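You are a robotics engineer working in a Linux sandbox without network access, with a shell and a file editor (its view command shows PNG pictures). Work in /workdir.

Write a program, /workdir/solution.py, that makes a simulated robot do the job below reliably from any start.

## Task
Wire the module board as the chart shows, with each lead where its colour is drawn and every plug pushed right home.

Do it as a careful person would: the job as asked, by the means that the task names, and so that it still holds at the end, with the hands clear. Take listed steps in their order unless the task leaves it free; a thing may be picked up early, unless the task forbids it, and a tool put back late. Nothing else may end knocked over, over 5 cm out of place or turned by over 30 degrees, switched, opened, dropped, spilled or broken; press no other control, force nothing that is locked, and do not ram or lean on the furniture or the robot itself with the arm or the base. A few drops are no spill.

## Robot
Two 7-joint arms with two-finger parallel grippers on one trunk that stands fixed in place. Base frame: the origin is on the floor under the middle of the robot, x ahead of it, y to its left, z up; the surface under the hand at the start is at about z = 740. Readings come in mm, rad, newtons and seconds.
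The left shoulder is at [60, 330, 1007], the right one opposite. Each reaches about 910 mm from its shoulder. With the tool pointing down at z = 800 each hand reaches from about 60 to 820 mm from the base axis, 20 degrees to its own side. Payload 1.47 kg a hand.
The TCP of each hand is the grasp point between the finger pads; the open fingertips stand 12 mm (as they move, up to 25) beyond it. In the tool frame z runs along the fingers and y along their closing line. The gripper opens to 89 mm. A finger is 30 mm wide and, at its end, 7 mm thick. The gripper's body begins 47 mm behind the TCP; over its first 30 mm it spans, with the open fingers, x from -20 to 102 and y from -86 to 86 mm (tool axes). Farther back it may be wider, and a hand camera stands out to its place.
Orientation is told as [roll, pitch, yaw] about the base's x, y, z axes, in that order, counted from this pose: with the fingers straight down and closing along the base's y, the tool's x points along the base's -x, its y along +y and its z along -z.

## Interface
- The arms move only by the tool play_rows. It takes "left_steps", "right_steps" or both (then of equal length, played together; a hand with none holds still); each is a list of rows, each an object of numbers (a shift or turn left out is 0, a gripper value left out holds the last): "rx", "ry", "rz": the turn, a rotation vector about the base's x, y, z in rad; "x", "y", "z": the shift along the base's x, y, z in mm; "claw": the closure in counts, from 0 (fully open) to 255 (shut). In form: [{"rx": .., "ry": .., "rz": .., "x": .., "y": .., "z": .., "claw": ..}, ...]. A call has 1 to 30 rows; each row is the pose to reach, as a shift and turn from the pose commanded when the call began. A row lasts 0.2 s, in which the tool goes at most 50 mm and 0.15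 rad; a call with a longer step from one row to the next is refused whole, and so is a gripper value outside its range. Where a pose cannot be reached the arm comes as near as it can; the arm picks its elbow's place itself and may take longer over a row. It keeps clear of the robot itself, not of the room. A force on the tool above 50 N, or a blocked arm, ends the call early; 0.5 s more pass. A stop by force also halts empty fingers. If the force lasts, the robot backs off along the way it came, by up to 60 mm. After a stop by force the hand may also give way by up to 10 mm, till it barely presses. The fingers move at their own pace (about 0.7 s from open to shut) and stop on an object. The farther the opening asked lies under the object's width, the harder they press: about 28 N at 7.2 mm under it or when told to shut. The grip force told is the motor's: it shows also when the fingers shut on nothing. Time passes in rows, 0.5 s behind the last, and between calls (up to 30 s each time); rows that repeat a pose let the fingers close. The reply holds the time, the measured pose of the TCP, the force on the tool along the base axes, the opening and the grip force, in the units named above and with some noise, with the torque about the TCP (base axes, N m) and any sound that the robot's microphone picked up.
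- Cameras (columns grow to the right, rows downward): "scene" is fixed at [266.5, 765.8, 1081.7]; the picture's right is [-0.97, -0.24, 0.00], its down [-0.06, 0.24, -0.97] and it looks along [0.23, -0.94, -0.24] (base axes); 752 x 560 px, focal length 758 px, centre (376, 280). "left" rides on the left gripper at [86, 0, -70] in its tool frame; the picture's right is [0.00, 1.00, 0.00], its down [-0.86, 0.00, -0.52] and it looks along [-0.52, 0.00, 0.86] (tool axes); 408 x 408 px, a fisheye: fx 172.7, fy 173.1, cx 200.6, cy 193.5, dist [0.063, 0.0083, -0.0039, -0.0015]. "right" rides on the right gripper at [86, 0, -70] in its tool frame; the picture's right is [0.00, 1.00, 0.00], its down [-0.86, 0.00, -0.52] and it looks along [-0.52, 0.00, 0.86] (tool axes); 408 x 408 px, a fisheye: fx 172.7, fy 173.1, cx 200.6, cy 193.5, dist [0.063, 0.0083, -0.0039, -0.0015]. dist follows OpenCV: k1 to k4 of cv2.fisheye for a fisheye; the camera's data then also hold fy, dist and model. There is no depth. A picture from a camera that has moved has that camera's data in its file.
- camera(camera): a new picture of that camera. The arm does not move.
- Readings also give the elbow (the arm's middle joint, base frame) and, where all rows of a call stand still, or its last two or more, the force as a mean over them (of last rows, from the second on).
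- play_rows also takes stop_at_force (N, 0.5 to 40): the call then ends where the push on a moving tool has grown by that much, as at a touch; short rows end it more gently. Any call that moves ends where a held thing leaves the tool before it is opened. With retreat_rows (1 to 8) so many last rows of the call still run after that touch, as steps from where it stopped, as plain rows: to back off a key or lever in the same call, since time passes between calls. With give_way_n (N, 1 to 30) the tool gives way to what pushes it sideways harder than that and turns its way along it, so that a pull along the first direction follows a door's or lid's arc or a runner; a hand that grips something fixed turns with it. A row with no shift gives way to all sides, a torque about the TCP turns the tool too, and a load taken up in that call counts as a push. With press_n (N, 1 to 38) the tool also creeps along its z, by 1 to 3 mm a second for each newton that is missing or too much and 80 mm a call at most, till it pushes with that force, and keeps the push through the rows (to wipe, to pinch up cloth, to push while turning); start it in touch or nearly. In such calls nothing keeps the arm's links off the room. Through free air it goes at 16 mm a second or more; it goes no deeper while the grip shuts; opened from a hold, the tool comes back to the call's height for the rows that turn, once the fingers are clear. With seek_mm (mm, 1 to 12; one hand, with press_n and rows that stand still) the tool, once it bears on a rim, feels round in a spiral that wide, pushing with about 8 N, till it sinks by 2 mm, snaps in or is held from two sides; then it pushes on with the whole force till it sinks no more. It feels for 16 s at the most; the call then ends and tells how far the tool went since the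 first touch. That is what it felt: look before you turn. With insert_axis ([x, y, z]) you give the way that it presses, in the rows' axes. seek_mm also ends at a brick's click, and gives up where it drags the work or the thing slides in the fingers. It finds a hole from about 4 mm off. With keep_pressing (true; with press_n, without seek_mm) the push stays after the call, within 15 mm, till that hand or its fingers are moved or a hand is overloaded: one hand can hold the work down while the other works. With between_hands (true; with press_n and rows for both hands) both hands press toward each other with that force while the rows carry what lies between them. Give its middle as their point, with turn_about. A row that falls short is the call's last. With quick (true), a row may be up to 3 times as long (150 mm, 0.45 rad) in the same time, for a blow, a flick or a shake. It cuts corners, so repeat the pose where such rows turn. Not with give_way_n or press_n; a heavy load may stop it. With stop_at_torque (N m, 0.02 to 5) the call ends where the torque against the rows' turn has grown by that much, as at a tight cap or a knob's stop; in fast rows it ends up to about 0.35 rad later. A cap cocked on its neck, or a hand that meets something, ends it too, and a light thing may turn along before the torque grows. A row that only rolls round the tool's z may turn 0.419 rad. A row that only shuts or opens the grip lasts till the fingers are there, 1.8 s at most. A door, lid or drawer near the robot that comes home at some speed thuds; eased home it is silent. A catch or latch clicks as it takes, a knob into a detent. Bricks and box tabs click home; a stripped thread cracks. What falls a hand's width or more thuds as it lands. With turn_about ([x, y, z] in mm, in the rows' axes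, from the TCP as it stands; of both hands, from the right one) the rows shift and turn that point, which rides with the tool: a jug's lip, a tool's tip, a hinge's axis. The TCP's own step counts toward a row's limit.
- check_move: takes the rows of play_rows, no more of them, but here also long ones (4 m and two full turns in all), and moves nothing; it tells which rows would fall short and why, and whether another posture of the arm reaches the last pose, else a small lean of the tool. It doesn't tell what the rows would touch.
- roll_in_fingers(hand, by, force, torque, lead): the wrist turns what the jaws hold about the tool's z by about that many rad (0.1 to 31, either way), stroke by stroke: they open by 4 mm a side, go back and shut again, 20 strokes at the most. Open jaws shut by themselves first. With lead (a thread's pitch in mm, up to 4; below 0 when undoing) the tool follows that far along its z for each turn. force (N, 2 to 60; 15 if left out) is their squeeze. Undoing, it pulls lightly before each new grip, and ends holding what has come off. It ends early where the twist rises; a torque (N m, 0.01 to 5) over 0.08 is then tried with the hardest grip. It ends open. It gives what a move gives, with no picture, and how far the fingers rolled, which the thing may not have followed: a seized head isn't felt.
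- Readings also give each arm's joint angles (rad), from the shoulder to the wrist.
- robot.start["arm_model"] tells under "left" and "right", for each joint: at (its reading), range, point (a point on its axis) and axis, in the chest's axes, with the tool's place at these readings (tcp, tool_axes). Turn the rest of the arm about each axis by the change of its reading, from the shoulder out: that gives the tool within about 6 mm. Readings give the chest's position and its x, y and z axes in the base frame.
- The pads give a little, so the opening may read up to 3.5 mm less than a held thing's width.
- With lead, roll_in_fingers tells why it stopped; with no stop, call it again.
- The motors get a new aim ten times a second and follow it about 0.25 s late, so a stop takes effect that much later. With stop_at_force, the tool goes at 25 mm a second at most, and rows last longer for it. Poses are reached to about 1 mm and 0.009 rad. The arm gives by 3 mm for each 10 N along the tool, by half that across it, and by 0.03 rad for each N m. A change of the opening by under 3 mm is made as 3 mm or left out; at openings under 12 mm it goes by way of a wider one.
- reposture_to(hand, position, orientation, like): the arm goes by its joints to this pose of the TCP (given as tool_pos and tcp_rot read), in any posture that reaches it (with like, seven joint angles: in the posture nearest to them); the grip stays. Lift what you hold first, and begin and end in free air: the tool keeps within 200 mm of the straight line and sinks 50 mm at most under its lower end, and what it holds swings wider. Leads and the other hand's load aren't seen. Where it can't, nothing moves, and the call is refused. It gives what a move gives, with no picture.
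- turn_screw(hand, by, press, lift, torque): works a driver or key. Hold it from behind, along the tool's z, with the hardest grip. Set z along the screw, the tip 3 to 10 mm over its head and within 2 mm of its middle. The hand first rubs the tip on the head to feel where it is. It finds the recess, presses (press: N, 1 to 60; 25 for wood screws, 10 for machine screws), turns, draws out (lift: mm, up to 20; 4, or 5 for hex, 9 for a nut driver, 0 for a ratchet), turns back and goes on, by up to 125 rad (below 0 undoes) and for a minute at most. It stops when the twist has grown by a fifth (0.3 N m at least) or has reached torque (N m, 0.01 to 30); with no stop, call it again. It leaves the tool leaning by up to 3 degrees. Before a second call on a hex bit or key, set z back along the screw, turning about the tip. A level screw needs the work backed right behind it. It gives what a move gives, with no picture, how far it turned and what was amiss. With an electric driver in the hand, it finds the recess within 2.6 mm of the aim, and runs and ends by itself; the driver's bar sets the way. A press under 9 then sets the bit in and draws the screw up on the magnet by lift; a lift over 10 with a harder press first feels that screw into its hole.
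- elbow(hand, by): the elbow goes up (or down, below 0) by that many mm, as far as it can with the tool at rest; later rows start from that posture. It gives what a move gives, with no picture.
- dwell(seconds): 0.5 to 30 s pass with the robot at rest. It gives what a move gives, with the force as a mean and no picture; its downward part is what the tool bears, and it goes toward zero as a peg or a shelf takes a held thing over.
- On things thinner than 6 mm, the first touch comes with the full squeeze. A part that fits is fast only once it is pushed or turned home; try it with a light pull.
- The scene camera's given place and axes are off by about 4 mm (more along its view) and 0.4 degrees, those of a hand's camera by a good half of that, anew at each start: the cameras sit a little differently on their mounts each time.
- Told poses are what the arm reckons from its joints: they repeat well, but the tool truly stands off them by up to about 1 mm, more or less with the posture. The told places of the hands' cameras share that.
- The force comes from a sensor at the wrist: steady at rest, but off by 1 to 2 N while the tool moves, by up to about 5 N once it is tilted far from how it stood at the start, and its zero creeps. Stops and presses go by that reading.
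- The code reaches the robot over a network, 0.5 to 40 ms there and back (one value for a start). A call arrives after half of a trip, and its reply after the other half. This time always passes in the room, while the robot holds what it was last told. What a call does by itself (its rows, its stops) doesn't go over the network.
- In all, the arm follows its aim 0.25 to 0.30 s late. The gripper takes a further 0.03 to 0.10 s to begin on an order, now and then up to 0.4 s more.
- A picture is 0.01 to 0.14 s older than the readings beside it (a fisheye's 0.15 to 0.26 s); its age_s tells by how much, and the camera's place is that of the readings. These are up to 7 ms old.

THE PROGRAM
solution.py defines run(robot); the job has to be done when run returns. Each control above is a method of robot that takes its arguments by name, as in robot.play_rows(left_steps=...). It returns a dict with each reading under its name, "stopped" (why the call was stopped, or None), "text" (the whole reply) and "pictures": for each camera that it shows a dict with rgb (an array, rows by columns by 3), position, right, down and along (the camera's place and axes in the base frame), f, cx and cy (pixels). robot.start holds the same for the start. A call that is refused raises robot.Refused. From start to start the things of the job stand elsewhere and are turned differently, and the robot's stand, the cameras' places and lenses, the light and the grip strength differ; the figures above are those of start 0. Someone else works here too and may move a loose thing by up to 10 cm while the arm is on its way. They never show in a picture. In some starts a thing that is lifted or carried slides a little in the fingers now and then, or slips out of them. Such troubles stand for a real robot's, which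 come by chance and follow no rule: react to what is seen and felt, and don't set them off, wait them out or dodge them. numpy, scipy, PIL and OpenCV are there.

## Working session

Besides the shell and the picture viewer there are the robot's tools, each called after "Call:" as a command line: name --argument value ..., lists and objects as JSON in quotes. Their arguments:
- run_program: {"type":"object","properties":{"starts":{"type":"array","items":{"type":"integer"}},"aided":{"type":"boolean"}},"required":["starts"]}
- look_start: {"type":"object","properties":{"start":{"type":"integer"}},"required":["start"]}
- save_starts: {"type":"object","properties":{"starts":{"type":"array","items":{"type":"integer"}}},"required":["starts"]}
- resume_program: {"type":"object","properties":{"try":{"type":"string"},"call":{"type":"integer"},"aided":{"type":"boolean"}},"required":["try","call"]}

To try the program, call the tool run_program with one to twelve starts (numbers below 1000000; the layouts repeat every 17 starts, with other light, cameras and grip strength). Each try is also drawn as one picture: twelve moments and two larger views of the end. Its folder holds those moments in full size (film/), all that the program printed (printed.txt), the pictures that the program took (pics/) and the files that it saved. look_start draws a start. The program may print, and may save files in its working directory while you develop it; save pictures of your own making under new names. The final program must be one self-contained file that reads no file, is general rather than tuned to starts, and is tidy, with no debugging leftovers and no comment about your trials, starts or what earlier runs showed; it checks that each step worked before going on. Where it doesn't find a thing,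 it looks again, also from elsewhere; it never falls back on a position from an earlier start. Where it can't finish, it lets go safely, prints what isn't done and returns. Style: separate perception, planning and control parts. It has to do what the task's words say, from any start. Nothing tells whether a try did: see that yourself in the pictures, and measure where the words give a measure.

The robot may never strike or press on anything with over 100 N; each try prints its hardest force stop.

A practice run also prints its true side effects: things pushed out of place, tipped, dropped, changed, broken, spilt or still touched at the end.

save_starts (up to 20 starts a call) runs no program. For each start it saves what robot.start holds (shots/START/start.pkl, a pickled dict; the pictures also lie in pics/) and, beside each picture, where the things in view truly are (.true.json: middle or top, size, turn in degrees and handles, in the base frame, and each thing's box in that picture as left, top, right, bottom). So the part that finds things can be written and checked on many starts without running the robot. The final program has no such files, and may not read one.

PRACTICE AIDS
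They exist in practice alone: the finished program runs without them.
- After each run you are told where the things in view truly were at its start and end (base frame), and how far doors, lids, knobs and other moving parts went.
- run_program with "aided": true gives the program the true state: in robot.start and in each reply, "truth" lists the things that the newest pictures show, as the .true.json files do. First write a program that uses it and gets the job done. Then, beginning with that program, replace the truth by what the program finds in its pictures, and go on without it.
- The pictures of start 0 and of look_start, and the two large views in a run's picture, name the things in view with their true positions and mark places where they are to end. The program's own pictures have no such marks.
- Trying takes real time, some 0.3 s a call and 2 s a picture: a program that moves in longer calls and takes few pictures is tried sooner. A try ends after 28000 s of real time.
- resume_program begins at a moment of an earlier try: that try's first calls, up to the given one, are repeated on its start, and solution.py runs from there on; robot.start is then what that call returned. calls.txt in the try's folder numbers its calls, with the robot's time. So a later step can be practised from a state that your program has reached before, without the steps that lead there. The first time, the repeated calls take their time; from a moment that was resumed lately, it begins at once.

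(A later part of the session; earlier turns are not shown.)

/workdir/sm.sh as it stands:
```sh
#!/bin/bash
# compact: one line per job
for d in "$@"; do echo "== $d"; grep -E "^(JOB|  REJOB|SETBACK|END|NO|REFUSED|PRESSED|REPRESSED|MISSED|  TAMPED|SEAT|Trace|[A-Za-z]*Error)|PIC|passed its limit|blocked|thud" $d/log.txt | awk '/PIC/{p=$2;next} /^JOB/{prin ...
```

```bash
cd /workdir && cat src/p3.py
```

```text
# ======================================================================================
# Planning
# ======================================================================================

OPEN, NARROW, ASTRIDE = 30.0, 22.0, 9.5
HELD_GAP, END_WIDTH = 2 * BODY_HALF, 6.0
NOSE_LENGTH = TIP - FRONT
LIFT, HOVER = 45.0, 110.0
# Over the sockets: where a lead held by one plug dangles free, and where it just touches the bench.
DANGLING, TOUCHING = 270.0, 220.0
TIGHTEST_ELBOW = 2.92

# Ways of gripping with what they cost: the hand's lean over the cord in degrees, and how much
# deeper than the bench would allow the fingers reach at which opening.
LEANS = {30: 0.0, 22: 0.5, 36: 0.9, 14: 1.5}
STEEPER_LEANS = {**LEANS, 44: 1.5}
MOVING_LEANS = {10: 0.0, 30: 0.3, -10: 0.3, -30: 0.6, -50: 1.0}
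REACHES = ((5, OPEN, 0.0), (2.5, OPEN, 0.4), (0, OPEN, 0.8), (5, NARROW, 1.2), (0, NARROW, 2.0))

# What the arms keep off, in the board's frame: the board, the chart and the bench's flanks.
KEEP_OFF = (MODULES, BASE_PLATE, RAISED_PARTS,
            np.array([[-330.0, -2000, -800], [2000, 2000, BENCH]]),
            np.array([[115.0, -450, BENCH], [2000, 450, 260]]),
            np.array([[-330.0, 440, BENCH], [2000, 2000, 40]]),
            np.array([[-2000.0, -2000, -800], [2000, -585, 2000]]))


class Arm:
    """One arm's kinematics."""

    def __init__(self, start, side):
        model = start["arm_model"][side]
        chest = make_pose(start["chest position"], np.array(start["chest axes"]).T)
        self.side, self.sign = side, SIDES[side]
        self.rest = np.array(model["at"])
        self.low, self.high = np.array(model["range"]).T
        self.high[3] = min(self.high[3], TIGHTEST_ELBOW)
        self.refused = []
        self.pivots = carried(chest, model["point"])
        self.axes = unit(np.array(model["axis"]) @ chest[:3, :3].T)
        tool_axes = Rotation.from_matrix(np.array(model["tool_axes"]).T).as_matrix()
        self.tool = chest @ make_pose(model["tcp"], tool_axes)

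    def forward(self, joints):
        """The tool's pose and the joints' pivots and axes in a posture."""
        turn, shift = np.eye(3), np.zeros(3)
        pivots, axes = np.empty((2, 7, 3))
        for i, angle in enumerate(joints - self.rest):
            pivots[i], axes[i] = turn @ self.pivots[i] + shift, turn @ self.axes[i]
            turn = turn @ rotation(angle * self.axes[i])
            shift = pivots[i] - turn @ self.pivots[i]
        return make_pose(shift, turn) @ self.tool, pivots, axes

    def cramp(self, joints, margin):
        """By how much each joint is nearer to its limits than the margin."""
        return joints - np.clip(joints, self.low + margin, self.high - margin)

    def solve(self, tool, seed):
        """A posture near the seed that reaches a pose with the elbow up and in, or None."""
        joints = np.array(seed, float)
        for _ in range(30):
            reached, pivots, axes = self.forward(joints)
            miss = np.r_[tool[:3, 3] - reached[:3, 3],
                         200 * cv2.Rodrigues(tool[:3, :3] @ reached[:3, :3].T)[0].ravel()]
            cramp = self.cramp(joints, 0.35)
            outboard = max(0, self.sign * (pivots[3, 1] - pivots[0, 1]) - 20)
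            elbow = self.sign * np.cross(axes, pivots[3] - pivots)[:, 1] * (np.arange(7) < 3)
            rows = np.vstack([np.cross(axes, reached[:3, 3] - pivots).T, 200 * axes.T,
                              0.05 * elbow * (outboard > 0), 2.5 * np.eye(7)[2],
                              np.diag(12.0 * (cramp != 0)), 1.5 * np.eye(7)])
            wanted = np.r_[miss, -0.05 * outboard, -2.5 * joints[2], -12 * cramp, 1.5 * (seed - joints)]
            step = np.linalg.solve(rows.T @ rows + 4 * np.eye(7), rows.T @ wanted)
            size = np.abs(step).max()
            if size < 0.02:
                reachable = (np.linalg.norm(miss) < 6 and not self.cramp(joints, 0.1).any()
                             and all(np.abs(joints - other).max() > 0.2 for other in self.refused))
                return joints + step if reachable else None
            joints = joints + step * min(1, 0.4 / size)
        return None

    def postures(self, tool):
        """The elbow-up postures that reach a pose, one for each way round of the wrist."""
        wrist = carried(tool, [0, 0, -250]) - self.pivots[0]
        base = -self.sign * np.arctan2(wrist[1], wrist[0])
        found = []
        for twist in (0.0, -2.0, 2.0):
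            seed = np.array([base, 0.3, 0, 2.0, twist, 0.5, 0])
            reached, _, axes = self.forward(seed)
            roll = rotation_vector(tool[:3, :3] @ reached[:3, :3].T) @ axes[6]
            for roll in [roll] + [roll - 2 * np.pi * np.sign(roll)] * int(abs(roll) > 2.3):
                joints = self.solve(tool, np.r_[seed[:6], np.clip(roll, -2.7, 2.7)])
                if joints is not None and all(np.abs(joints - other).max() > 1 for other in found):
                    found.append(joints)
        return found

    def balls(self, joints):
        """Middles and radii of balls that enclose the arm from its elbow to the hand."""
        tool, pivots, _ = self.forward(joints)
        forearm = np.linspace(pivots[3], pivots[4], 6)
        wrist = carried(tool, [[0, 0, -250], [0, 0, -205], [0, 0, -160]])
        return np.vstack([forearm, wrist]), np.array([65, 65, 60, 55, 55, 55, 55, 48, 45.0])


@lru_cache(maxsize=None)
def hand_points(gap):
    return np.vstack(hand_parts(gap))


def plug_clearance(points, plugs):
    """How far the nearest of these points is from the nearest of these plugs."""
    body = np.array([[REAR, -BODY_HALF, -BODY_HALF], [FRONT, BODY_HALF, BODY_HALF]])
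    shaft = np.array([[TAIL, -NOSE_RADIUS, -NOSE_RADIUS], [TIP, NOSE_RADIUS, NOSE_RADIUS]])
    nearest = 100.0
    for plug in plugs:
        local = within(plug.pose, points)
        local = local[np.abs(local).max(axis=1) < 70]
        if len(local):
            nearest = min(nearest, box_distance(local, body).min(), box_distance(local, shaft).min())
    return nearest


@dataclass
class Bench:
    """What is known of the work: the board, the wiring asked for and where the plugs are."""
    board: np.ndarray
    wiring: tuple = ()
    seated: dict = field(default_factory=dict)
    loose: list = field(default_factory=list)
    failed_grasps: list = field(default_factory=list)

    def socket(self, number):
        return carried(self.board, SOCKETS[number])

    def sockets_of(self, colour):
        return [number for number, wanted in enumerate(self.wiring) if wanted == colour]

    def open_sockets(self, colour):
        return [number for number in self.sockets_of(colour) if number not in self.seated]

    def other_end(self, plug):
        """Where the other plug of this plug's lead is, or None."""
        return next((other for other in [*self.seated.values(), *self.loose]
                     if other.colour == plug.colour and other is not plug), None)

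    def anchored(self, plug):
        """Whether the other plug of this plug's lead is in a socket."""
        return self.other_end(plug) in self.seated.values()

    def home(self, number, facing):
        """The pose of a plug that is home in a socket, turned this far from facing the robot."""
        heading = heading_of(self.board) + facing + np.pi
        return aimed(self.socket(number) + FRONT * UP, heading, np.pi / 2)

    def clearance(self, points, besides=None):
        """How far points are from all that is fixed, but for one plug."""
        local = within(self.board, points)
        standing = [plug for plug in self.seated.values() if plug is not besides]
        return min(plug_clearance(points, standing),
                   *(box_distance(local, box).min() for box in KEEP_OFF))

    def loose_clearance(self, points, besides=None):
        return plug_clearance(points, [plug for plug in self.loose if plug is not besides])


def arm_clearance(bench, arm, joints, obstacles):
    """How far an arm's links are from the bench and from other balls."""
    middles, radii = arm.balls(joints)
    apart = distance(middles[:, None], obstacles[0]) - radii[:, None] - obstacles[1]
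    local = within(bench.board, middles)
    return min(apart.min() - 60, *((box_distance(local, box) - radii).min() for box in KEEP_OFF))


def viewpoint(board, x, y, height, heading, lean, camera_turn):
    """A tool pose over the bench; with a camera turn of 180 degrees the camera is on top."""
    axes = rotation([0, 0, heading * DEG]) @ rotation([0, -lean * DEG, 0]) @ FINGERS_DOWN
    return board @ make_pose([x, y, BENCH + height], axes @ rotation([0, 0, camera_turn * DEG]))


def overhang(bench, tool):
    """How far the hand has to come toward the robot to be out from among the seated leads' cords."""
    hand = within(bench.board, carried(tool, hand_points(OPEN)))
    return (hand[hand[:, 2] < 140, 0] + 35).max(initial=0) if bench.seated else 0.0


def plan_transit(bench, arm, start, goal, obstacles):
    """Postures that lead the empty hand from one posture to another over everything."""
    cords = np.array([[-70.0, -250, BENCH], [60, 250, 110 if bench.seated else 0]])

    def room(joints):
        hand = carried(arm.forward(joints)[0], hand_points(OPEN)[::3])
        return np.array([bench.clearance(hand), box_distance(within(bench.board, hand), cords).min(),
                         arm_clearance(bench, arm, joints, obstacles)])

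    def clear(a, b):
        length = np.abs(b - a).max()
        slack = [8, 30, 8] if length < 0.5 else 5
        needed = np.minimum([40, 15, 15], np.minimum(room(a), room(b)) - slack)
        between = np.linspace(a, b, int(length / 0.12) + 3)[1:-1]
        return all((room(joints) > needed).all() for joints in between)

    def raised(joints, height):
        return arm.solve(shifted(arm.forward(joints)[0], [-0.3 * height, 0, height]), joints)

    for up, down in ((0, 0), (60, 0), (0, 60), (60, 60), (130, 60), (60, 130), (130, 130), (200, 200)):
        path = [start] + [raised(joints, height) for joints, height in ((start, up), (goal, down))
                          if height] + [goal]
        if all(joints is not None for joints in path) and all(map(clear, path, path[1:])):
            return path[1:]
    return None


def grip_pose(lean, depth=0.0, advance=0.0, flipped=False):
    """The tool's pose in a plug's frame: leaning back over the cord, clear of the plug's front."""
    axes = rotation([0, -lean * DEG, 0]) @ FINGERS_DOWN
    ends = np.array([[x, 0, FINGER_END] for x in (-FINGER_HALF_WIDTH, FINGER_HALF_WIDTH)]) @ axes.T
    position = [FRONT - 3 - 0.3 * depth + advance - ends[:, 0].max(), 0,
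                2 - BODY_HALF - depth - ends[:, 2].min()]
    return make_pose(position, axes @ rotation([0, 0, np.pi * flipped]))


@dataclass(eq=False)
class Grasp:
    """A way to take a plug; frame is the plug's pose as the closing jaws will leave it."""
    plug: Plug
    frame: np.ndarray
    grip: np.ndarray
    opening: float
    cost: float = 0.0
    width: float = HELD_GAP

    @property
    def way_out(self):
        return UP if self.width == END_WIDTH else unit(self.frame[:3, 2] + 0.5 * UP)

    def tool(self, standoff=0.0):
        return shifted(self.frame @ self.grip, standoff * self.way_out)


@dataclass(eq=False)
class Job:
    """One plug's way into a socket, or to a better place on the bench if socket is None."""
    grasp: Grasp
    side: str
    socket: int
    goal: np.ndarray
    turn: float
    cost: float
    route: list = None

    @property
    def plug(self):
        return self.grasp.plug


def grasp_cost(bench, grasp, wedging=1.0):
    """How tight or unpromising a grasp is, or None if the hand would hit something."""
    tool = grasp.tool()
    hand = carried(tool, hand_points(grasp.opening))
    if bench.clearance(hand, grasp.plug) < 1.5:
        return None
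    swept = np.vstack([hand + standoff * grasp.way_out for standoff in (3, 20, 40)])
    fixed, loose = bench.clearance(swept, grasp.plug), bench.loose_clearance(swept, grasp.plug)
    if fixed < 2.5 or loose < -wedging:
        return None
    repeats = sum(distance(tool[:3, 3], failed[:3, 3]) < 20 and np.trace(tool[:3, :3].T @ failed[:3, :3]) > 2.9
                  for failed in bench.failed_grasps)
    return max(0, 4.5 - fixed) + max(0, 4 - loose) + 2.5 * repeats


def find_grasps(bench, plug, leans, rolled=False, awkward=False):
    """The clear grasps of a plug; awkward ones are nearer the nose or have the camera forward."""
    level = aimed(plug.middle, heading_of(plug.pose), pitch_of(plug.pose))
    frames = [level @ aimed([0, 0, 0], 0, 0, roll * DEG) for roll in range(0, 360 if rolled else 1, 20)]
    frames = [frame for frame in frames if abs(frame[2, 1]) < 0.4 and frame[2, 2] > -0.2]
    variants = ((0, False), (7, False), (0, True), (7, True)) if awkward else ((0, False),)
    grasps = []
    for frame, lean, (advance, flipped) in itertools.product(frames, leans, variants):
        options = []
        for depth, opening, cost in REACHES:
            grasp = Grasp(plug, frame, grip_pose(lean, depth, advance, flipped), opening)
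            tightness = grasp_cost(bench, grasp)
            if tightness is not None:
                grasp.cost = (cost + tightness + leans[lean] + 3 * abs(frame[2, 1])
                              + 0.4 * advance + 1.5 * flipped)
                options.append(grasp)
                if tightness == 0:
                    break
        grasps += sorted(options, key=lambda option: option.cost)[:1]
    return sorted(grasps, key=lambda grasp: grasp.cost)[:60]


def clean(grasps):
    """Those grasps that promise an exact enough hold for plugging in."""
    return [grasp for grasp in grasps if grasp.cost < 4]


def end_grasps(bench, plug):
    """The upright grasps of a plug's nose or boot, for which a finger may wedge a neighbour aside."""
    frame = aimed(plug.middle, heading_of(plug.pose), pitch_of(plug.pose))
    aside = FINGER_HALF_WIDTH + 1.5 + BODY_HALF * abs(frame[2, 0])
    grasps = []
    for shoulder, flipped, opening in itertools.product((FRONT, REAR), (False, True), (13, 17)):
        level = aimed(carried(frame, [shoulder, 0, 0]), heading_of(frame))
        down = min(9, within(bench.board, level[:3, 3])[2] - BENCH - 2)
        tool = level @ make_pose([np.sign(shoulder) * aside, 0, FINGER_END - down],
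                                 FINGERS_DOWN @ rotation([0, 0, np.pi * flipped]))
        grasp = Grasp(plug, frame, np.linalg.inv(frame) @ tool, opening, width=END_WIDTH)
        tightness = grasp_cost(bench, grasp, wedging=4.0)
        if tightness is not None:
            grasps.append(replace(grasp, cost=4 + 0.5 * tightness + 0.5 * flipped + (opening < 15)))
    return grasps


def jobs_toward(bench, grasp, socket, goal, cost):
    """The jobs that take a grasped plug to a goal, with either hand and either way round."""
    def tail_heading(frame):
        return np.arctan2(frame[0, 1], -frame[1, 1])

    tail, other = wrap(tail_heading(grasp.frame)), bench.other_end(grasp.plug)
    if other is not None:
        toward = other.middle - grasp.plug.middle
        bearing = np.arctan2(toward[1], toward[0])
        tail = bearing + wrap(tail - bearing)
    easy = tail_heading(goal) - tail
    for turn, twisting in ((easy, 0), (easy - 2 * np.pi * np.sign(easy), 4 * bench.anchored(grasp.plug))):
        if abs(turn) < 235 * DEG:
            for side, sign in SIDES.items():
                reaching = max(0, -sign * (goal[1, 3] + grasp.frame[1, 3]) / 2) / 150
                yield Job(grasp, side, socket, goal, turn,
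                          grasp.cost + cost + twisting + abs(turn) / 2 + reaching)


def landing_place(bench, colour, socket, goal):
    """The cost and the y, in the board's frame, of letting down a lead's free end clear of the others."""
    own, mate = (SOCKETS[n, 1] for n in sorted(bench.sockets_of(colour), key=lambda n: n != socket))
    others = np.array([within(bench.board, plug.middle)[1] for plug in bench.loose if plug.colour != colour])
    offsets = np.arange(-100, 101, 20)
    resting = own + 0.75 * offsets - 65 * goal[:3, 2] @ bench.board[:3, 1]
    costs = (2.5 * np.exp(-((resting[:, None] - others) / 45) ** 2).sum(axis=1)
             + np.abs(offsets - 60 * np.sign(mate - own)) / 150 + 0.5 * (np.abs(resting - own) < 30)
             + np.maximum(0, np.abs(resting) - 240) / 30)
    return costs.min(), own + offsets[costs.argmin()]


def insertion_jobs(bench, plug, grasps, sockets):
    """The ways to take a plug to one of these sockets."""
    for socket, facing in itertools.product(sockets, (0, 15, -15, 30, -30)):
        goal = bench.home(socket, facing * DEG)
        cost = abs(facing * DEG) + abs(goal[1, 3] - plug.middle[1]) / 200 + 2 * (bench.other_end(plug) is None)
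        if not bench.anchored(plug):
            cost += landing_place(bench, plug.colour, socket, goal)[0]
        for grasp in grasps:
            hand = carried(goal @ grasp.grip, hand_points(OPEN))
            room = min(bench.clearance(hand + 9 * UP, plug) - 1, bench.loose_clearance(hand, plug) + 3)
            if room >= 2.5:
                yield from jobs_toward(bench, grasp, socket, goal, cost + max(0, 8 - room) / 2)


def clearing_jobs(bench, plug, grasps):
    """The ways to lay a plug down on the open bench."""
    here = within(bench.board, plug.middle)
    x = -125 if bench.anchored(plug) else -200
    for y in np.clip(here[1], -180, 180) + np.array([0, -60, 60]):
        place = carried(bench.board, [x, y, BENCH + BODY_HALF + 5])
        if bench.anchored(plug) and distance(place, bench.other_end(plug).middle) > 0.7 * CORD_LENGTH:
            continue
        crowding = max(0, 45 - bench.loose_clearance(place[None], plug)) / 8
        for grasp, heading in itertools.product(sorted(grasps, key=lambda grasp: grasp.cost)[:12],
                                                np.array([180, 135, -135, 0]) * DEG):
            goal = aimed(place, heading_of(bench.board) + heading)
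            if bench.clearance(carried(goal @ grasp.grip, hand_points(OPEN)), plug) > 1:
                yield from jobs_toward(bench, grasp, None, goal, crowding + abs(y - here[1]) / 100)


def socket_grasps(plug):
    """The grasps of a plug that stands in a socket, with room to press it further."""
    return [Grasp(plug, plug.pose, grip_pose(lean, 5, -5), NARROW + 4, cost) for lean, cost in LEANS.items()]


def gauge_pose(plug):
    """The tool's pose with the fingertips astride a standing plug's boot, on its rear shoulder."""
    axes = grip_pose(30)[:3, :3]
    return plug.pose @ make_pose([REAR, 0, -1] - axes @ [-FINGER_HALF_WIDTH, 0, FINGER_END], axes)


def sweep_poses(bench, start, goal, places, sense=0.0):
    """Poses at these places in the board's frame that turn evenly from start to goal, in this sense."""
    turn = rotation_vector(goal[:3, :3] @ start[:3, :3].T)
    if abs(sense) > np.pi / 2 and turn[2] * sense < 0:
        turn -= 2 * np.pi * unit(turn)
    return [make_pose(carried(bench.board, place), rotation(turn * k / len(places)) @ start[:3, :3])
            for k, place in enumerate(places, 1)]


def dangling_poses(bench, job, first, last):
    """A lead's first plug is carried so high that the other one dangles, and lands clear of the board."""
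    x = max(-260, 385 - bench.board[0, 3])
    y = landing_place(bench, job.plug.colour, job.socket, job.goal)[1]
    over = [np.clip(first[0], x, -150), first[1], DANGLING]
    slanted = job.goal @ aimed([0, 0, 0], 0, -60 * DEG)
    rising = [*np.linspace(first, over, 4)[1:], *np.linspace(over, [x, y, DANGLING], 3)[1:]]
    landing = np.linspace([x, y, TOUCHING], last, 4)
    return (sweep_poses(bench, job.grasp.frame, slanted, rising, job.turn)
            + sweep_poses(bench, slanted, slanted, landing[:1])
            + sweep_poses(bench, slanted, job.goal, landing[1:]))


def carry_poses(bench, job):
    """The plug's poses from just lifted to just over its goal; it is turned away from the board."""
    start, goal = job.grasp.frame, job.goal
    lifted = shifted(start, LIFT * (UP if job.plug in bench.seated.values() else job.grasp.way_out))
    drawn = shifted(lifted, -min(overhang(bench, lifted @ job.grasp.grip), 110) * bench.board[:3, 0])
    first, last = within(bench.board, [drawn[:3, 3], goal[:3, 3]])
    before, over = np.array([-55, last[1], 62]), shifted(goal, (NOSE_LENGTH + 16) * UP)
    if job.socket is not None and not bench.anchored(job.plug):
        return [lifted, drawn, *dangling_poses(bench, job, first, before), over]
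    turned = np.array([-120 if job.socket is not None else last[0], (first[1] + last[1]) / 2, max(first[2], 45)])
    shares = np.linspace(0, 1.5, max(4, int(abs(job.turn) / 0.7) + 2))[1:, None].clip(0, 1)
    poses = [lifted, drawn, *sweep_poses(bench, start, goal, first + shares * (turned - first), job.turn)]
    if job.socket is None:
        return [*poses, shifted(goal, 25 * UP)]
    return [*poses, *sweep_poses(bench, goal, goal, [before]), over]


def follow(bench, arm, tools, joints, obstacles):
    """The postures that lead through these poses, each with its strain, or None."""
    steps = []
    for tool in tools:
        before, joints = joints, arm.solve(tool, joints)
        if joints is None or np.abs(joints - before).max() > 1.3:
            return None
        room = arm_clearance(bench, arm, joints, obstacles)
        if room < 5:
            return None
        steps.append((joints, 8 * np.sum(arm.cramp(joints, 0.6) ** 2) + max(0, 40 - room) / 15
                      + 1.2 * joints[2] ** 2 + np.abs(joints - before).max() ** 2))
    return steps


def rehearse(bench, arm, job, obstacles):
    """The job with its route (tool poses and postures from grasp to goal) and full cost, or None."""
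    tools = [pose @ job.grasp.grip for pose in [job.grasp.frame, *carry_poses(bench, job), job.goal]]
    if min(bench.clearance(carried(tool, hand_points(HELD_GAP)), job.plug) for tool in tools[1:-1]) < 6:
        return None
    rehearsed = []
    for joints in arm.postures(tools[-1]):
        steps = follow(bench, arm, tools[::-1], joints, obstacles)
        if steps and arm.solve(job.grasp.tool(HOVER), steps[-2][0]) is not None:
            postures, strain = zip(*steps[::-1])
            rehearsed.append(replace(job, route=list(zip(tools, postures)),
                                     cost=job.cost + np.mean(strain) + (strain[0] + strain[-1]) / 2))
    return min(rehearsed, key=lambda job: job.cost, default=None)


def cheapest(bench, arms, jobs):
    """The cheapest of these jobs that passes its rehearsal, or None."""
    best = None
    for count, job in enumerate(sorted(jobs, key=lambda job: job.cost)[:400]):
        if best is not None and (job.cost > best.cost - 0.8 or count > 100):
            break
        job = rehearse(bench, arms[job.side], job, park_balls(arms[OTHER_SIDE[job.side]]))
        if job is not None and (best is None or job.cost < best.cost):
            best = job
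    return best


def nearer_first(point):
    return sorted(SIDES, key=lambda side: -SIDES[side] * point[1])


def park_pose(side):
    return viewpoint(np.eye(4), 400, SIDES[side] * 340, 1100 - BENCH, 0, 20, 180)


@lru_cache(maxsize=None)
def park_balls(arm):
    return arm.balls(arm.postures(park_pose(arm.side))[0])
```

```bash
cd /workdir && cat src/p4.py; cat src/dbg.py
```

```text
# ======================================================================================
# Control
# ======================================================================================

TOUCHING_FORCE, TAMPING_FORCE, SEEKING_FORCE = 4.0, 9.0, 12.0
# The steps of a push or pull: the force, and how many degrees the plug is rocked ahead and aside.
LOAD_STEPS = ((10, 0, 0), (14, 0, 0), (17, 0, 0), (19, 0, 0), (20, 0.5, 0), (20, 2, 0), (20, 4, 0),
              (20, -2, 0), (20, 1, 2), (20, 1, -2), (24, 0, 0), (26, 2, 0), (26, 4, 0), (26, -3, 0))


def floats(values):
    return [float(value) for value in values]


def as_row(move):
    return dict(zip(("x", "y", "z", "rx", "ry", "rz"), floats(move)))


def move_between(start, goal):
    return np.r_[goal[:3, 3] - start[:3, 3], rotation_vector(goal[:3, :3] @ start[:3, :3].T)]


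class Rig:
    """The robot's moves and readings in terms of poses."""

    def __init__(self, robot):
        self.robot = robot
        self.state = robot.start
        self.arms = {side: Arm(robot.start, side) for side in SIDES}
        self.snapped = self.popped = False
        self.idle_force = {}

    def listen(self, reply):
        """Note whether a reply tells of a plug snapping in or popping out, and hand it on."""
        heard = " ".join(line for line in reply["text"].splitlines() if line.startswith("heard"))
        self.snapped |= "snap" in heard
        self.popped |= "pop" in heard
        return reply

    def tool(self, side):
        axes = Rotation.from_euler("xyz", self.state[side + "_tcp_rot"]).as_matrix() @ FINGERS_DOWN
        return make_pose(self.state[side + "_tool_pos"], axes)

    def joints(self, side):
        return np.array(self.state[side + "_joint angles"])

    def gap(self, side):
        return self.state[side + "_finger_gap"]

    def force(self, side):
        return np.array(self.state.get(side + "_mean force", self.state[side + "_wrist_force"]))

    def tare(self, side):
        self.idle_force[side] = self.force(side)

    def load(self, side):
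        """The force on the tool since it was tared."""
        return self.force(side) - self.idle_force[side]

    def balls(self, side):
        """Balls that enclose an arm and its hand as they stand."""
        middles, radii = self.arms[side].balls(self.joints(side))
        hand = carried(self.tool(side), [[0, 0, -100], [0, 0, -30], [90, 0, -80]])
        return np.vstack([middles, hand]), np.r_[radii, 60, 65, 25]

    def holds(self, side, width=HELD_GAP):
        """Whether the jaws hold a part of a plug that is at least this wide."""
        return width - 2.5 < self.gap(side) < HELD_GAP * np.sqrt(2) + 1

    def outline(self):
        """The robot's hands and forearms as convex sets of points."""
        ball = unit([p for p in itertools.product((-1, 0, 1), repeat=3) if any(p)])
        parts = []
        for side, arm in self.arms.items():
            parts += [carried(self.tool(side), part) for part in hand_parts(round(self.gap(side)))]
            balls = [middle + radius * ball for middle, radius in zip(*arm.balls(self.joints(side)))]
            parts += [np.vstack(pair) for pair in zip(balls, balls[1:])]
        return parts

    def rest(self):
        self.state = self.listen(self.robot.dwell(seconds=0.5))

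    def picture(self, camera):
        """A picture of the robot at rest, and the robot's outline at that time."""
        if camera in SIDES:
            self.rest()
        reply = self.listen(self.robot.camera(camera=camera))
        note_picture(self, camera, reply)  #DBG
        return View(camera, reply["pictures"][camera], self.outline())

    def play(self, side, rows, **options):
        """Play rows on one hand; tells whether they ran to their end."""
        self.state = self.listen(self.robot.play_rows(**{side + "_steps": rows}, **options))
        note_move(self, side, "rows%d" % len(rows), options)  #DBG
        return not self.state["stopped"]

    def slide(self, side, goal, step=25.0, **options):
        """Move the tool straight to a pose; tells whether it got there."""
        move = move_between(self.tool(side), goal)
        count = int(min(28, max(np.linalg.norm(move[:3]) / step, np.linalg.norm(move[3:]) / 0.1))) + 1
        rows = [as_row(move * k / count) for k in range(1, count + 1)]
        return self.play(side, rows, **options) and distance(self.tool(side)[:3, 3], goal[:3, 3]) < 5

    def set_gap(self, side, gap):
        claw = int(np.clip(255 * (1 - gap / 89), 0, 255))
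        self.play(side, [{"claw": claw}] * 2)

    def nudge(self, side, shift, turn=np.zeros(3)):
        """Change the tool's aim a little and rest there, so that the force reads as a mean."""
        return self.play(side, [as_row(np.r_[shift, turn])] * 3)

    def seek(self, side, radius=6):
        """Feel for the hole below the held plug; tells whether the nose sank in."""
        self.snapped = False
        return not self.play(side, [{}] * 7, press_n=SEEKING_FORCE, insert_axis=[0, 0, -1], seek_mm=radius)

    def sweep(self, side, radius=9.0):
        """Draw the held plug's nose lightly round the spot below it, which brushes cords aside."""
        start = self.tool(side)
        self.nudge(side, [radius, 0, 0])
        self.play(side, [as_row([radius * (np.cos(angle) - 1), radius * np.sin(angle), 0])
                         for angle in np.linspace(-1, 3 * np.pi, 28).clip(0)], press_n=4, insert_axis=[0, 0, -1])
        self.nudge(side, 4 * UP)
        self.slide(side, shifted(start, (self.tool(side) - start)[2, 3] * UP), step=4)

    def work(self, side, mouth, way, done, lean=0.0):
        """Push (way 1) or pull (way -1) the held plug in its socket; tells whether done() came true.

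        A plug passes the latch only when it stands straight, so the hand is kept from bending under
        the load, yields to side forces, and rocks a plug that sticks. It eases off at the end.
        """
        start, aim = self.tool(side), np.zeros(6)
        forward = unit(np.cross(UP, start[:3, 2]))
        for wanted, ahead, aside in LOAD_STEPS:
            tool, force = self.tool(side), self.load(side)
            if done() or np.hypot(*force[:2]) > 20 or not self.holds(side):
                break
            rocked = rotation((way * (lean + ahead) * forward + aside * np.cross(forward, UP)) * DEG)
            turn = rotation_vector(rocked @ start[:3, :3] @ tool[:3, :3].T)
            shift = (np.r_[np.clip(0.25 * force[:2], -1.5, 1.5), np.clip((force[2] - way * wanted) / 1.4, -4, 4)]
                     + np.cross(turn, tool[:3, 3] - mouth))
            if not self.nudge(side, shift, turn):
                return False
            aim += np.r_[shift, turn]
        succeeded = done()
        self.play(side, [as_row(share * (move_between(start, self.tool(side)) - aim))
                         for share in (0.3, 0.6, 0.9, 0.9, 0.9)])
        return succeeded

    def push(self, side, mouth, lean=0.0):
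        """Push the held plug into the socket at this mouth; tells whether it snapped in."""
        return self.work(side, mouth, 1, lambda: self.snapped, lean)

    def pull(self, side, mouth, rise):
        """Draw the held plug so far up out of the socket at this mouth; tells whether it came."""
        start, popped = self.tool(side), self.popped
        came = self.work(side, mouth, -1,
                         lambda: (self.tool(side) - start)[2, 3] > min(rise, 6))
        left = rise - (self.tool(side) - start)[2, 3]
        if came and left > 1:
            came = self.slide(side, shifted(self.tool(side), left * UP), step=5, stop_at_force=10)
        self.snapped, self.popped = False, popped
        return came and self.holds(side)

    def tamp(self, side, gauge, force):
        """Press on a standing plug's shoulder; gives how far above the gauge pose the hand stopped.

        The reading is void, and taken again, if the fingertips stuck on the boot or slid off the shoulder.
        """
        for _ in range(3):
            self.set_gap(side, min(max(self.gap(side), HELD_GAP) + 6, NARROW + 4))
            self.slide(side, shifted(gauge, 9 * UP), stop_at_force=6)
            self.set_gap(side, ASTRIDE)
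            self.slide(side, shifted(gauge, -9 * UP), step=1.2, stop_at_force=force)
            log("  TAMPED", round((self.tool(side) - gauge)[2, 3], 1), self.gap(side))  #DBG
            if abs(self.gap(side) - ASTRIDE) < 2:
                return (self.tool(side) - gauge)[2, 3]
        return np.inf

    def is_caught(self, side):
        """Whether the held plug resists being moved to either side, as it does in a socket."""
        across, forces = self.tool(side)[:3, 1], []
        for shift in (4, -8, 4):
            self.nudge(side, shift * across)
            forces.append(self.force(side) @ across)
        return forces[1] - forces[0] > 4

    def swing(self, side, joints, tool=None, free=lambda: True, splits=3):
        """Go by the joints to a posture, in legs the robot accepts and while free(); tells whether it got there."""
        arm, start = self.arms[side], self.joints(side)
        tool = arm.forward(joints)[0] if tool is None else tool
        if np.all(np.abs(joints - start) < [0.9, 0.9, 0.9, 0.9, 1.7, 1.2, 2.6]):
            angles = Rotation.from_matrix(tool[:3, :3] @ FINGERS_DOWN).as_euler("xyz")
            try:
                self.state = self.listen(self.robot.reposture_to(
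                    hand=side, position=floats(tool[:3, 3]), orientation=floats(angles),
                    like=floats(joints)))
                note_move(self, side, "swing", joints.round(2))  #DBG
                return not self.state["stopped"] and free()
            except self.robot.Refused:
                log("  refused", side, joints.round(2), traceback.format_exc()[-160:].strip())  #DBG
                splits -= 1
                if splits < 0:
                    log("REFUSED", joints.round(1))  #DBG
                    arm.refused.append(joints)
                    return False
        return (self.swing(side, (start + joints) / 2, None, free, splits)
                and self.swing(side, joints, tool, free, splits))


# ---------------- debugging (stripped from the final program) ----------------
import pickle, time, traceback
np.set_printoptions(precision=2, suppress=True, linewidth=250)
_LOG = []
_G = dict(n=0, calls=0, truth={}, t0=time.time())
def log(*a):
    if not _LOG: _LOG.append(open('log.txt', 'w'))
    _LOG[0].write(' '.join(str(x) for x in a).replace('array', '').replace('np.float64','') + '\n'); _LOG[0].flush()
def _truth(reply):
    T = reply.get('truth')
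    if T is None: return None
    if isinstance(T, dict): T = T.get('things', T)
    return [t for t in T if t['name'].endswith('plug')]
def note_move(rig, side, what, extra):
    r = rig.state
    lines = [l for l in r['text'].split('\n') if l and not l.startswith(('left_', 'right_', 'chest', 'time')) and 'joints allow' not in l and 'stops so far' not in l]
    log(f"   t={r['time']:.1f} {side[0]} {what}", np.array(r[side + '_tool_pos']), 'F', rig.force(side), 'gap', r[side + '_finger_gap'], 'q', rig.joints(side),
        'dq%.2f' % np.abs(rig.joints(side) - extra).max() if what == 'swing' else extra or '', 'el', np.array(r[side + '_elbow']).round(), '|'.join(lines)[:260])
def note_picture(rig, camera, reply):
    _G['n'] += 1
    p = dict(reply['pictures'][camera]); p['rgb'] = cv2.imencode('.png', np.asarray(p['rgb']))[1]
    T = _truth(reply)
    if T is not None: _G['truth'] = T
    st = {k: v for k, v in rig.state.items() if k not in ('pictures', 'truth', 'arm_model')}
    pickle.dump((camera, p, st, T), open('v%03d.pkl' % _G['n'], 'wb'))
    log('  PIC', _G['n'], camera)
def note_state(w):
    pickle.dump((w.bench.board, w.mounts, w.whites, {k: v for k, v in w.rig.robot.start.items() if k != 'pictures'}), open('state.pkl', 'wb'))
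def note_plugs(tag, bench, plugs):
    for p in plugs:
        T = [t for t in _G['truth'] if t['name'] == p.colour + ' plug']
        e = ''
        if T:
            q = min(T, key=lambda t: distance(t['centre'], p.middle)); e = 'err %s tilt %s' % ((p.middle - q['centre']).round(1), q.get('tilt'))
        log(tag, p.colour, within(bench.board, p.middle).round(), 'h%.0f p%.0f m%.2f' % (heading_of(p.pose) / DEG, pitch_of(p.pose) / DEG, p.match), e)
def note_job(w, j, tag):
    if w.rig.state['time'] > 1500: raise Unfinished('debug time limit')
    g = j.grasp.grip; lean = np.arctan2(g[0, 2], -g[2, 2]) / DEG; ends = carried(g, [[x, 0, FINGER_END] for x in (-15, 15)])
    log(tag, 't=%.0f' % w.rig.state['time'], j.plug.colour, within(w.bench.board, j.plug.middle).round(), 'h%.0f p%.0f' % (heading_of(j.plug.pose) / DEG, pitch_of(j.plug.pose) / DEG), j.side[0],
        'lean%.0f d%.0f a%.0f%s r%.0f o%.0f' % (lean, -5 - ends[:, 2].min(), ends[:, 0].max() - 10, ' FLIP' if g[1, 1] < 0 else '', np.arcsin(j.grasp.frame[2, 1]) / DEG, j.grasp.opening), '->', j.socket,
        'f%.0f' % (np.arctan2(j.goal[0, 1], -j.goal[1, 1]) / DEG), '' if j.socket is not None else within(w.bench.board, j.goal[:3, 3]).round(), 'turn%.0f' % (j.turn / DEG), 'c%.1f' % j.cost)
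def note_hold(w, j, pose, match):
    tool = w.rig.tool(j.side); want = tool @ np.linalg.inv(j.grasp.grip)
    d = np.linalg.inv(want) @ pose
    out = ['HOLD' if match else '  HOLD2', 'gap', w.rig.gap(j.side), 'est', d[:3, 3].round(1), (rotation_vector(d[:3, :3])[1:] / DEG).round(), 'm%.2f' % match]
    T = [t for t in _G['truth'] if t['name'] == j.plug.colour + ' plug']
    if T:
        q = min(T, key=lambda t: distance(t['centre'], want[:3, 3]))
        out += ['true', within(want, q['centre']).round(1), 'tilt', q.get('tilt')]
    log(*out)
    pickle.dump((j.plug.colour, j.side, j.grasp.grip, j.socket, j.goal, [(p.colour, p.pose) for p in w.bench.seated.values()]), open('h%03d.pkl' % _G['n'], 'wb'))
_run = run
def run(robot):
    try:
        _run(robot)
    except Exception:
        log(traceback.format_exc()); print('CRASH', traceback.format_exc()[-300:])
    log('END real=%.0f' % (time.time() - _G['t0']))
```

```bash
cd /workdir && W=330 ./sm.sh runs/029_start14 runs/029_start7 runs/029_start9
```

```text
== runs/029_start14

#14 t=70 red [-91 237 -29] h-5 p-0 l L30 -> 0 f-0 turn185 c3.5 |OK T0.1 10.0
#19 t=135 red [-96 243 -29] h-172 p-0 l L22 -> 2 f15 turn7 c2.6 |OK T0.3 9.6
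#24 t=192 green [-175 -174 -29] h1 p-0 r L30 -> 8 f-0 turn-182 c4.2 |OK T-0.0 10.0
#29 t=261 green [-102 -158 -24] h-155 p18 r L30 -> 5 f15 turn-10 c1.6 |OK T-0.1 10.0
#34 t=321 black [-92 67 -29] h-11 p-0 r L30 -> 7 f-0 turn-170 c3.9 |OK T-0.2 10.4
#39 t=387 black [-105 -190 -25] h-161 p19 r L22 -> 9 f-0 turn-20 c2.3 |OK T-0.3 10.4
#44 t=452 blue [-92 27 -29] h1 p-0 r L22 -> 3 f-0 turn-181 c3.8 |OK T-0.0 10.0
#49 t=515 blue [-109 71 -25] h-163 p17 r L22 -> 6 f15 turn-2 c2.4 |OK T-0.2 10.0
#54 t=576 yellow [-134 -53 -29] h-9 p-0 r L30 -> 4 f-0 turn-171 c3.2 |OK T1.9 10.0 T1.5 10.4
#59 t=663 yellow [-104 50 -24] h-175 p21 l L30 -> 1 f-0 turn-5 c1.0 |OK T0.2 10.0 T1.6 9.2 T1.3 10.4 |REPRESSED 4 True True |END real=904

== runs/029_start7

#14 t=69 green [-104 -211 -29] h20 p-0 r L30 d0 a-1 r0 o22 -> 8 f-0 turn160 c5.2 |PRESSED False True [-1.3 0.4 0.3] |NO: CURE T-0.5 10.5
#21 t=258 green [-63 -169 -21] h-149 p27 l L30 -> 5 f-0 turn-31 c1.3 |OK T-0.1 9.2
#26 t=326 blue [-134 -27 -29] h-20 p-0 l L30 -> 6 f15 turn-145 c3.3 |OK T-0.5 10.0
#31 t=389 blue [-107 9 -26] h161 p18 l L22 -> 3 f-0 turn19 c1.6 |OK T0.1 10.0
#36 t=451 red [-86 167 -29] h-5 p-0 l L30 -> 2 f15 turn-160 c3.8 |OK T-0.4 10.0
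#43 t=521 red [-133 143 -27] h170 p10 l L10 d-1 a35 r0 o17 -> None f-0 [-125 203 -24] turn10 c7.7 |MISSED [0.3 0.2 8.6] 17.3 |SB is not between the fingers
#49 t=547 red [-133 142 -28] h170 p10 l L10 d-1 a35 r0 o17 -> None f-0 [-125 202 -24] turn10 c8.4 |MISSED [-0.1 -0 8.5] 17.3 |SB is not between the fingers
#55 t=574 red [-133 143 -28] h170 p8 l L8 d-1 a35 FLIP r0 o17 -> None f-45 [-125 203 -24] turn-35 c9.9 |MISSED [-0.1 0.8 8.5] 17.3 |SB is not between the fingers
#61 t=605 red [-133 143 -27] h170 p10 l L10 d-1 a35 r0 o17 -> None f-0 [-125 203 -24] turn10 c10.0 |MISSED [-0 -0.2 8.4] 17.3 |SB is not between the fingers
#67 t=633 red [-133 143 -28] h169 p8 l L8 d-1 a35 FLIP r0 o17 -> None f-45 [-125 203 -24] turn-35 c11.2 |MISSED [-0.5 -0.1 8.2] 17.3 |SB is not between the fingers
#69 t=654 red [0 122 12] h-165 p90 l L30 d5 a-8 r0 o26 -> 2 f15 turn-0 c1.0 |OK T-0.3 10.0
#74 t=726 red
#78 t=764 red [-124 199 -27] h176 p14 l L30 -> 0 f-0 turn4 c0.5 |OK T-0.0 10.0
#85 t=834 black
#89 t=871 black [-196 77 -29] h-11 p-0 l L30 -> 7 f-0 turn-169 c7.5 |NO WAY left [490 181 881] 1 |SETBACK no way to the plug
#91 t=876 black [-196 77 -29] h-11 p-0 l L30 -> 7 f-0 turn-169 c9.5 |NO WAY left [490 181 881] 1 |SETBACK no way to the plug
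#93 t=881 black [-196 77 -29] h-11 p-0 l L30 -> 7 f-0 turn-169 c11.5 |NO WAY left [490 181 881] 1 |SETBACK no way to the plug
#95 t=886 black [-196 77 -29] h-11 p-0 l L30 -> 7 f-0 turn-169 c13.5 |NO WAY left [490 181 881] 1 |SETBACK no way to the plug
#97 t=891 black [-196 77 -29] h-11 p-0 l L30 -> 7 f-0 turn-169 c15.5 |NO WAY left [490 181 881] 1 |SETBACK no way to the plug
#99 t=896 black [-196 77 -29] h-11 p-0 l L30 -> 7 f-0 turn-169 c17.5 |NO WAY left [490 181 881] 1 |SETBACK no way to the plug
#101 t=901 black [-196 77 -29] h-11 p-0 l L30 -> 7 f-0 turn-169 c19.5 |NO WAY left [490 181 881] 1 |SETBACK no way to the plug
#103 t=906 black [-196 77 -29] h-11 p-0 l L30 -> 7 f-0 turn-169 c21.5 |NO WAY left [490 181 881] 1 |SETBACK no way to the plug
#105 t=911 black [-196 77 -29] h-11 p-0 l L30 -> 7 f-0 turn-169 c23.5 |NO WAY left [490 181 881] 1 |SETBACK no way to the plug
#107 t=916 black [-196 77 -29] h-11 p-0 l L30 -> 7 f-0 turn-169 c25.5 |NO WAY left [490 181 881] 1 |SETBACK no way to the plug
#109 t=921 black [-196 77 -29] h-11 p-0 l L30 -> 7 f-0 turn-169 c27.5 |NO WAY left [490 181 881] 1 |SETBACK no way to the plug
#111 t=926 black [-196 77 -29] h-11 p-0 l L30 -> 7 f-0 turn-169 c29.5 |NO WAY left [490 181 881] 1 |SETBACK no way to the plug
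#113 t=931 black [-196 77 -29] h-11 p-0 l L30 -> 7 f-0 turn-169 c31.5 |NO WAY left [490 181 881] 1 |SETBACK no way to the plug
#115 t=936 black [-196 77 -29] h-11 p-0 l L30 -> 7 f-0 turn-169 c33.5 |NO WAY left [490 181 881] 1 |SETBACK no way to the plug
#117 t=941 black [-196 77 -29] h-11 p-0 l L30 -> 7 f-0 turn-169 c35.5 |NO WAY left [490 181 881] 1 |SETBACK no way to the plug
#119 t=946 black [-196 77 -29] h-11 p-0 l L30 -> 7 f-0 turn-169 c37.5 |NO WAY left [490 181 881] 1 |SETBACK no way to the plug
#121 t=951 black [-196 77 -29] h-11 p-0 l L30 -> 7 f-0 turn-169 c39.5 |NO WAY left [490 181 881] 1 |SETBACK no way to the plug
#123 t=956 black [-196 77 -29] h-11 p-0 l L30 -> 7 f-0 turn-169 c41.5 |NO WAY left [490 181 881] 1 |SETBACK no way to the plug
#125 t=961 black [-196 77 -29] h-11 p-0 l L30 -> 7 f-0 turn-169 c43.5 |NO WAY left [490 181 881] 1 |SETBACK no way to the plug
#127 t=966 black [-196 77 -29] h-11 p-0 l L30 -> 7 f-0 turn-169 c45.5 |NO WAY left [490 181 881] 1 |SETBACK no way to the plug
#129 t=971 black [-196 77 -29] h-11 p-0 l L30 -> 7 f-0 turn-169 c47.5 |NO WAY left [490 181 881] 1 |SETBACK no way to the plug
#131 t=976 black [-196 77 -29] h-11 p-0 l L30 -> 7 f-0 turn-169 c49.5 |NO WAY left [490 181 881] 1 |SETBACK no way to the plug
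#133 t=981 black [-196 77 -29] h-11 p-0 l L30 -> 7 f-0 turn-169 c51.5 |NO WAY left [490 181 881] 1 |SETBACK no way to the plug
#135 t=986 black [-196 77 -29] h-11 p-0 l L30 -> 7 f-0 turn-169 c53.5 |NO WAY left [490 181 881] 1 |SETBACK no way to the plug
#137 t=991 black [-196 77 -29] h-11 p-0 l L30 -> 7 f-0 turn-169 c55.5 |NO WAY left [490 181 881] 1 |SETBACK no way to the plug
#139 t=996 black [-196 77 -29] h-11 p-0 l L30 -> 7 f-0 turn-169 c57.5 |NO WAY left [490 181 881] 1 |SETBACK no way to the plug
#141 t=1001 black [-196 77 -29] h-11 p-0 l L30 -> 7 f-0 turn-169 c59.5 |NO WAY left [490 181 881] 1 |SETBACK no way to the plug
#143 t=1006 black [-196 77 -29] h-11 p-0 l L30 -> 7 f-0 turn-169 c61.5 |NO WAY left [490 181 881] 1 |SETBACK no way to the plug
#145 t=1010 black [-196 77 -29] h-11 p-0 l L30 -> 7 f-0 turn-169 c63.5 |NO WAY left [490 181 881] 1 |SETBACK no way to the plug
#147 t=1015 black [-196 77 -29] h-11 p-0 l L30 -> 7 f-0 turn-169 c65.5 |NO WAY left [490 181 881] 1 |SETBACK no way to the plug
#149 t=1020 black [-196 77 -29] h-11 p-0 l L30 -> 7 f-0 turn-169 c67.5 |NO WAY left [490 181 881] 1 |SETBACK no way to the plug |END real=1120

== runs/029_start9

#14 t=72 blue [-123 34 -29] h-19 p-0 r L30 -> 3 f-0 turn-161 c2.7 |OK T-0.1 10.0
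#19 t=138 blue [-98 73 -23] h-150 p21 r L30 -> 6 f-0 turn-30 c1.7 |OK T-0.0 9.6
#24 t=202 red [-101 211 -29] h-27 p-0 l L30 -> 0 f15 turn-138 c3.9 |OK T2.7 10.3 T3.0 8.8 |NO: CURE T-0.1 10.0
#31 t=336 red [-71 210 -21] h154 p28 l L30 -> 2 f-15 turn11 c1.2 |PRESSED False True [3 -1.1 7.2] |NO PLUG in 2 0.0 |SB did not stay in its socket S2:0/0.38 |NO WAY left [482 -107 890] 0
#45 t=444 red [-0 220 12] h-165 p90 l L30 d5 a-8 r0 o26 -> 0 f-0 turn-15 c2.1 |OK T2.9 10.3 T3.1 10.0 |NO: CURE T-0.2 10.3
#50 t=589 red [-77 227 -22] h148 p26 l L30 -> 2 f-15 turn17 c1.3 |OK T-0.2 10.3
#55 t=654 green [-149 -217 -29] h14 p-0 r L30 -> 8 f-15 turn151 c4.2 |OK T-0.1 10.0
#60 t=726 green [-109 -255 -29] h-178 p-0 r L30 -> 5 f-15 turn-17 c3.5 |OK T-0.1 10.0
#65 t=787 yellow [-79 -118 -29] h-4 p-0 r L30 -> 4 f-0 turn-177 c4.0 |OK T-0.0 10.0
#70 t=852 yellow [-174 16 -28] h175 p13 l L30 -> 1 f-0 turn5 c1.5 |NO: not found |NO: not found |SB did not find its socket S1:0/0.0
#77 t=963 yellow [-178 9 -29] h-135 p-0 l L30 -> 1 f-0 turn-46 c2.7 |PRESSED False True [2.3 1.5 -3.8] |NO: stuck T-2.8 10.8
#82 t=1100 black [-134 156 -29] h11 p-0 r L30 -> 7 f15 turn-176 c4.6 |MISSED [0.6 2.9 8.9] 30.0 |SB is not between the fingers
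#86 t=1125 black [-133 157 -29] h10 p-0 r L30 -> 7 f-0 turn-190 c7.4 |OK T-0.2 10.0
#91 t=1194 black [-133 -149 -26] h-161 p17 r L30 -> 9 f-0 turn-19 c1.2 |OK T0.2 10.0 S1:1/0.0 T-9.1 8.8 |NO PLUG in 1 0.0 |REPRESSED 1 False False |NO WAY left [522 -182 910] 0 |NO WAY left [482 -310 890] 0 |NO WAY left [482 -310 890] 0 |NO WAY left [482 -310 890] 0
#111 t=1338 yellow
#117 t=1380 yellow
#123 t=1412 yellow
#129 t=1450 yellow
#135 t=1484 yellow [-126 110 -29] h180 p-0 l L10 -> None f-0 [-125 110 -24] turn0 c0.8 |END real=1594
```

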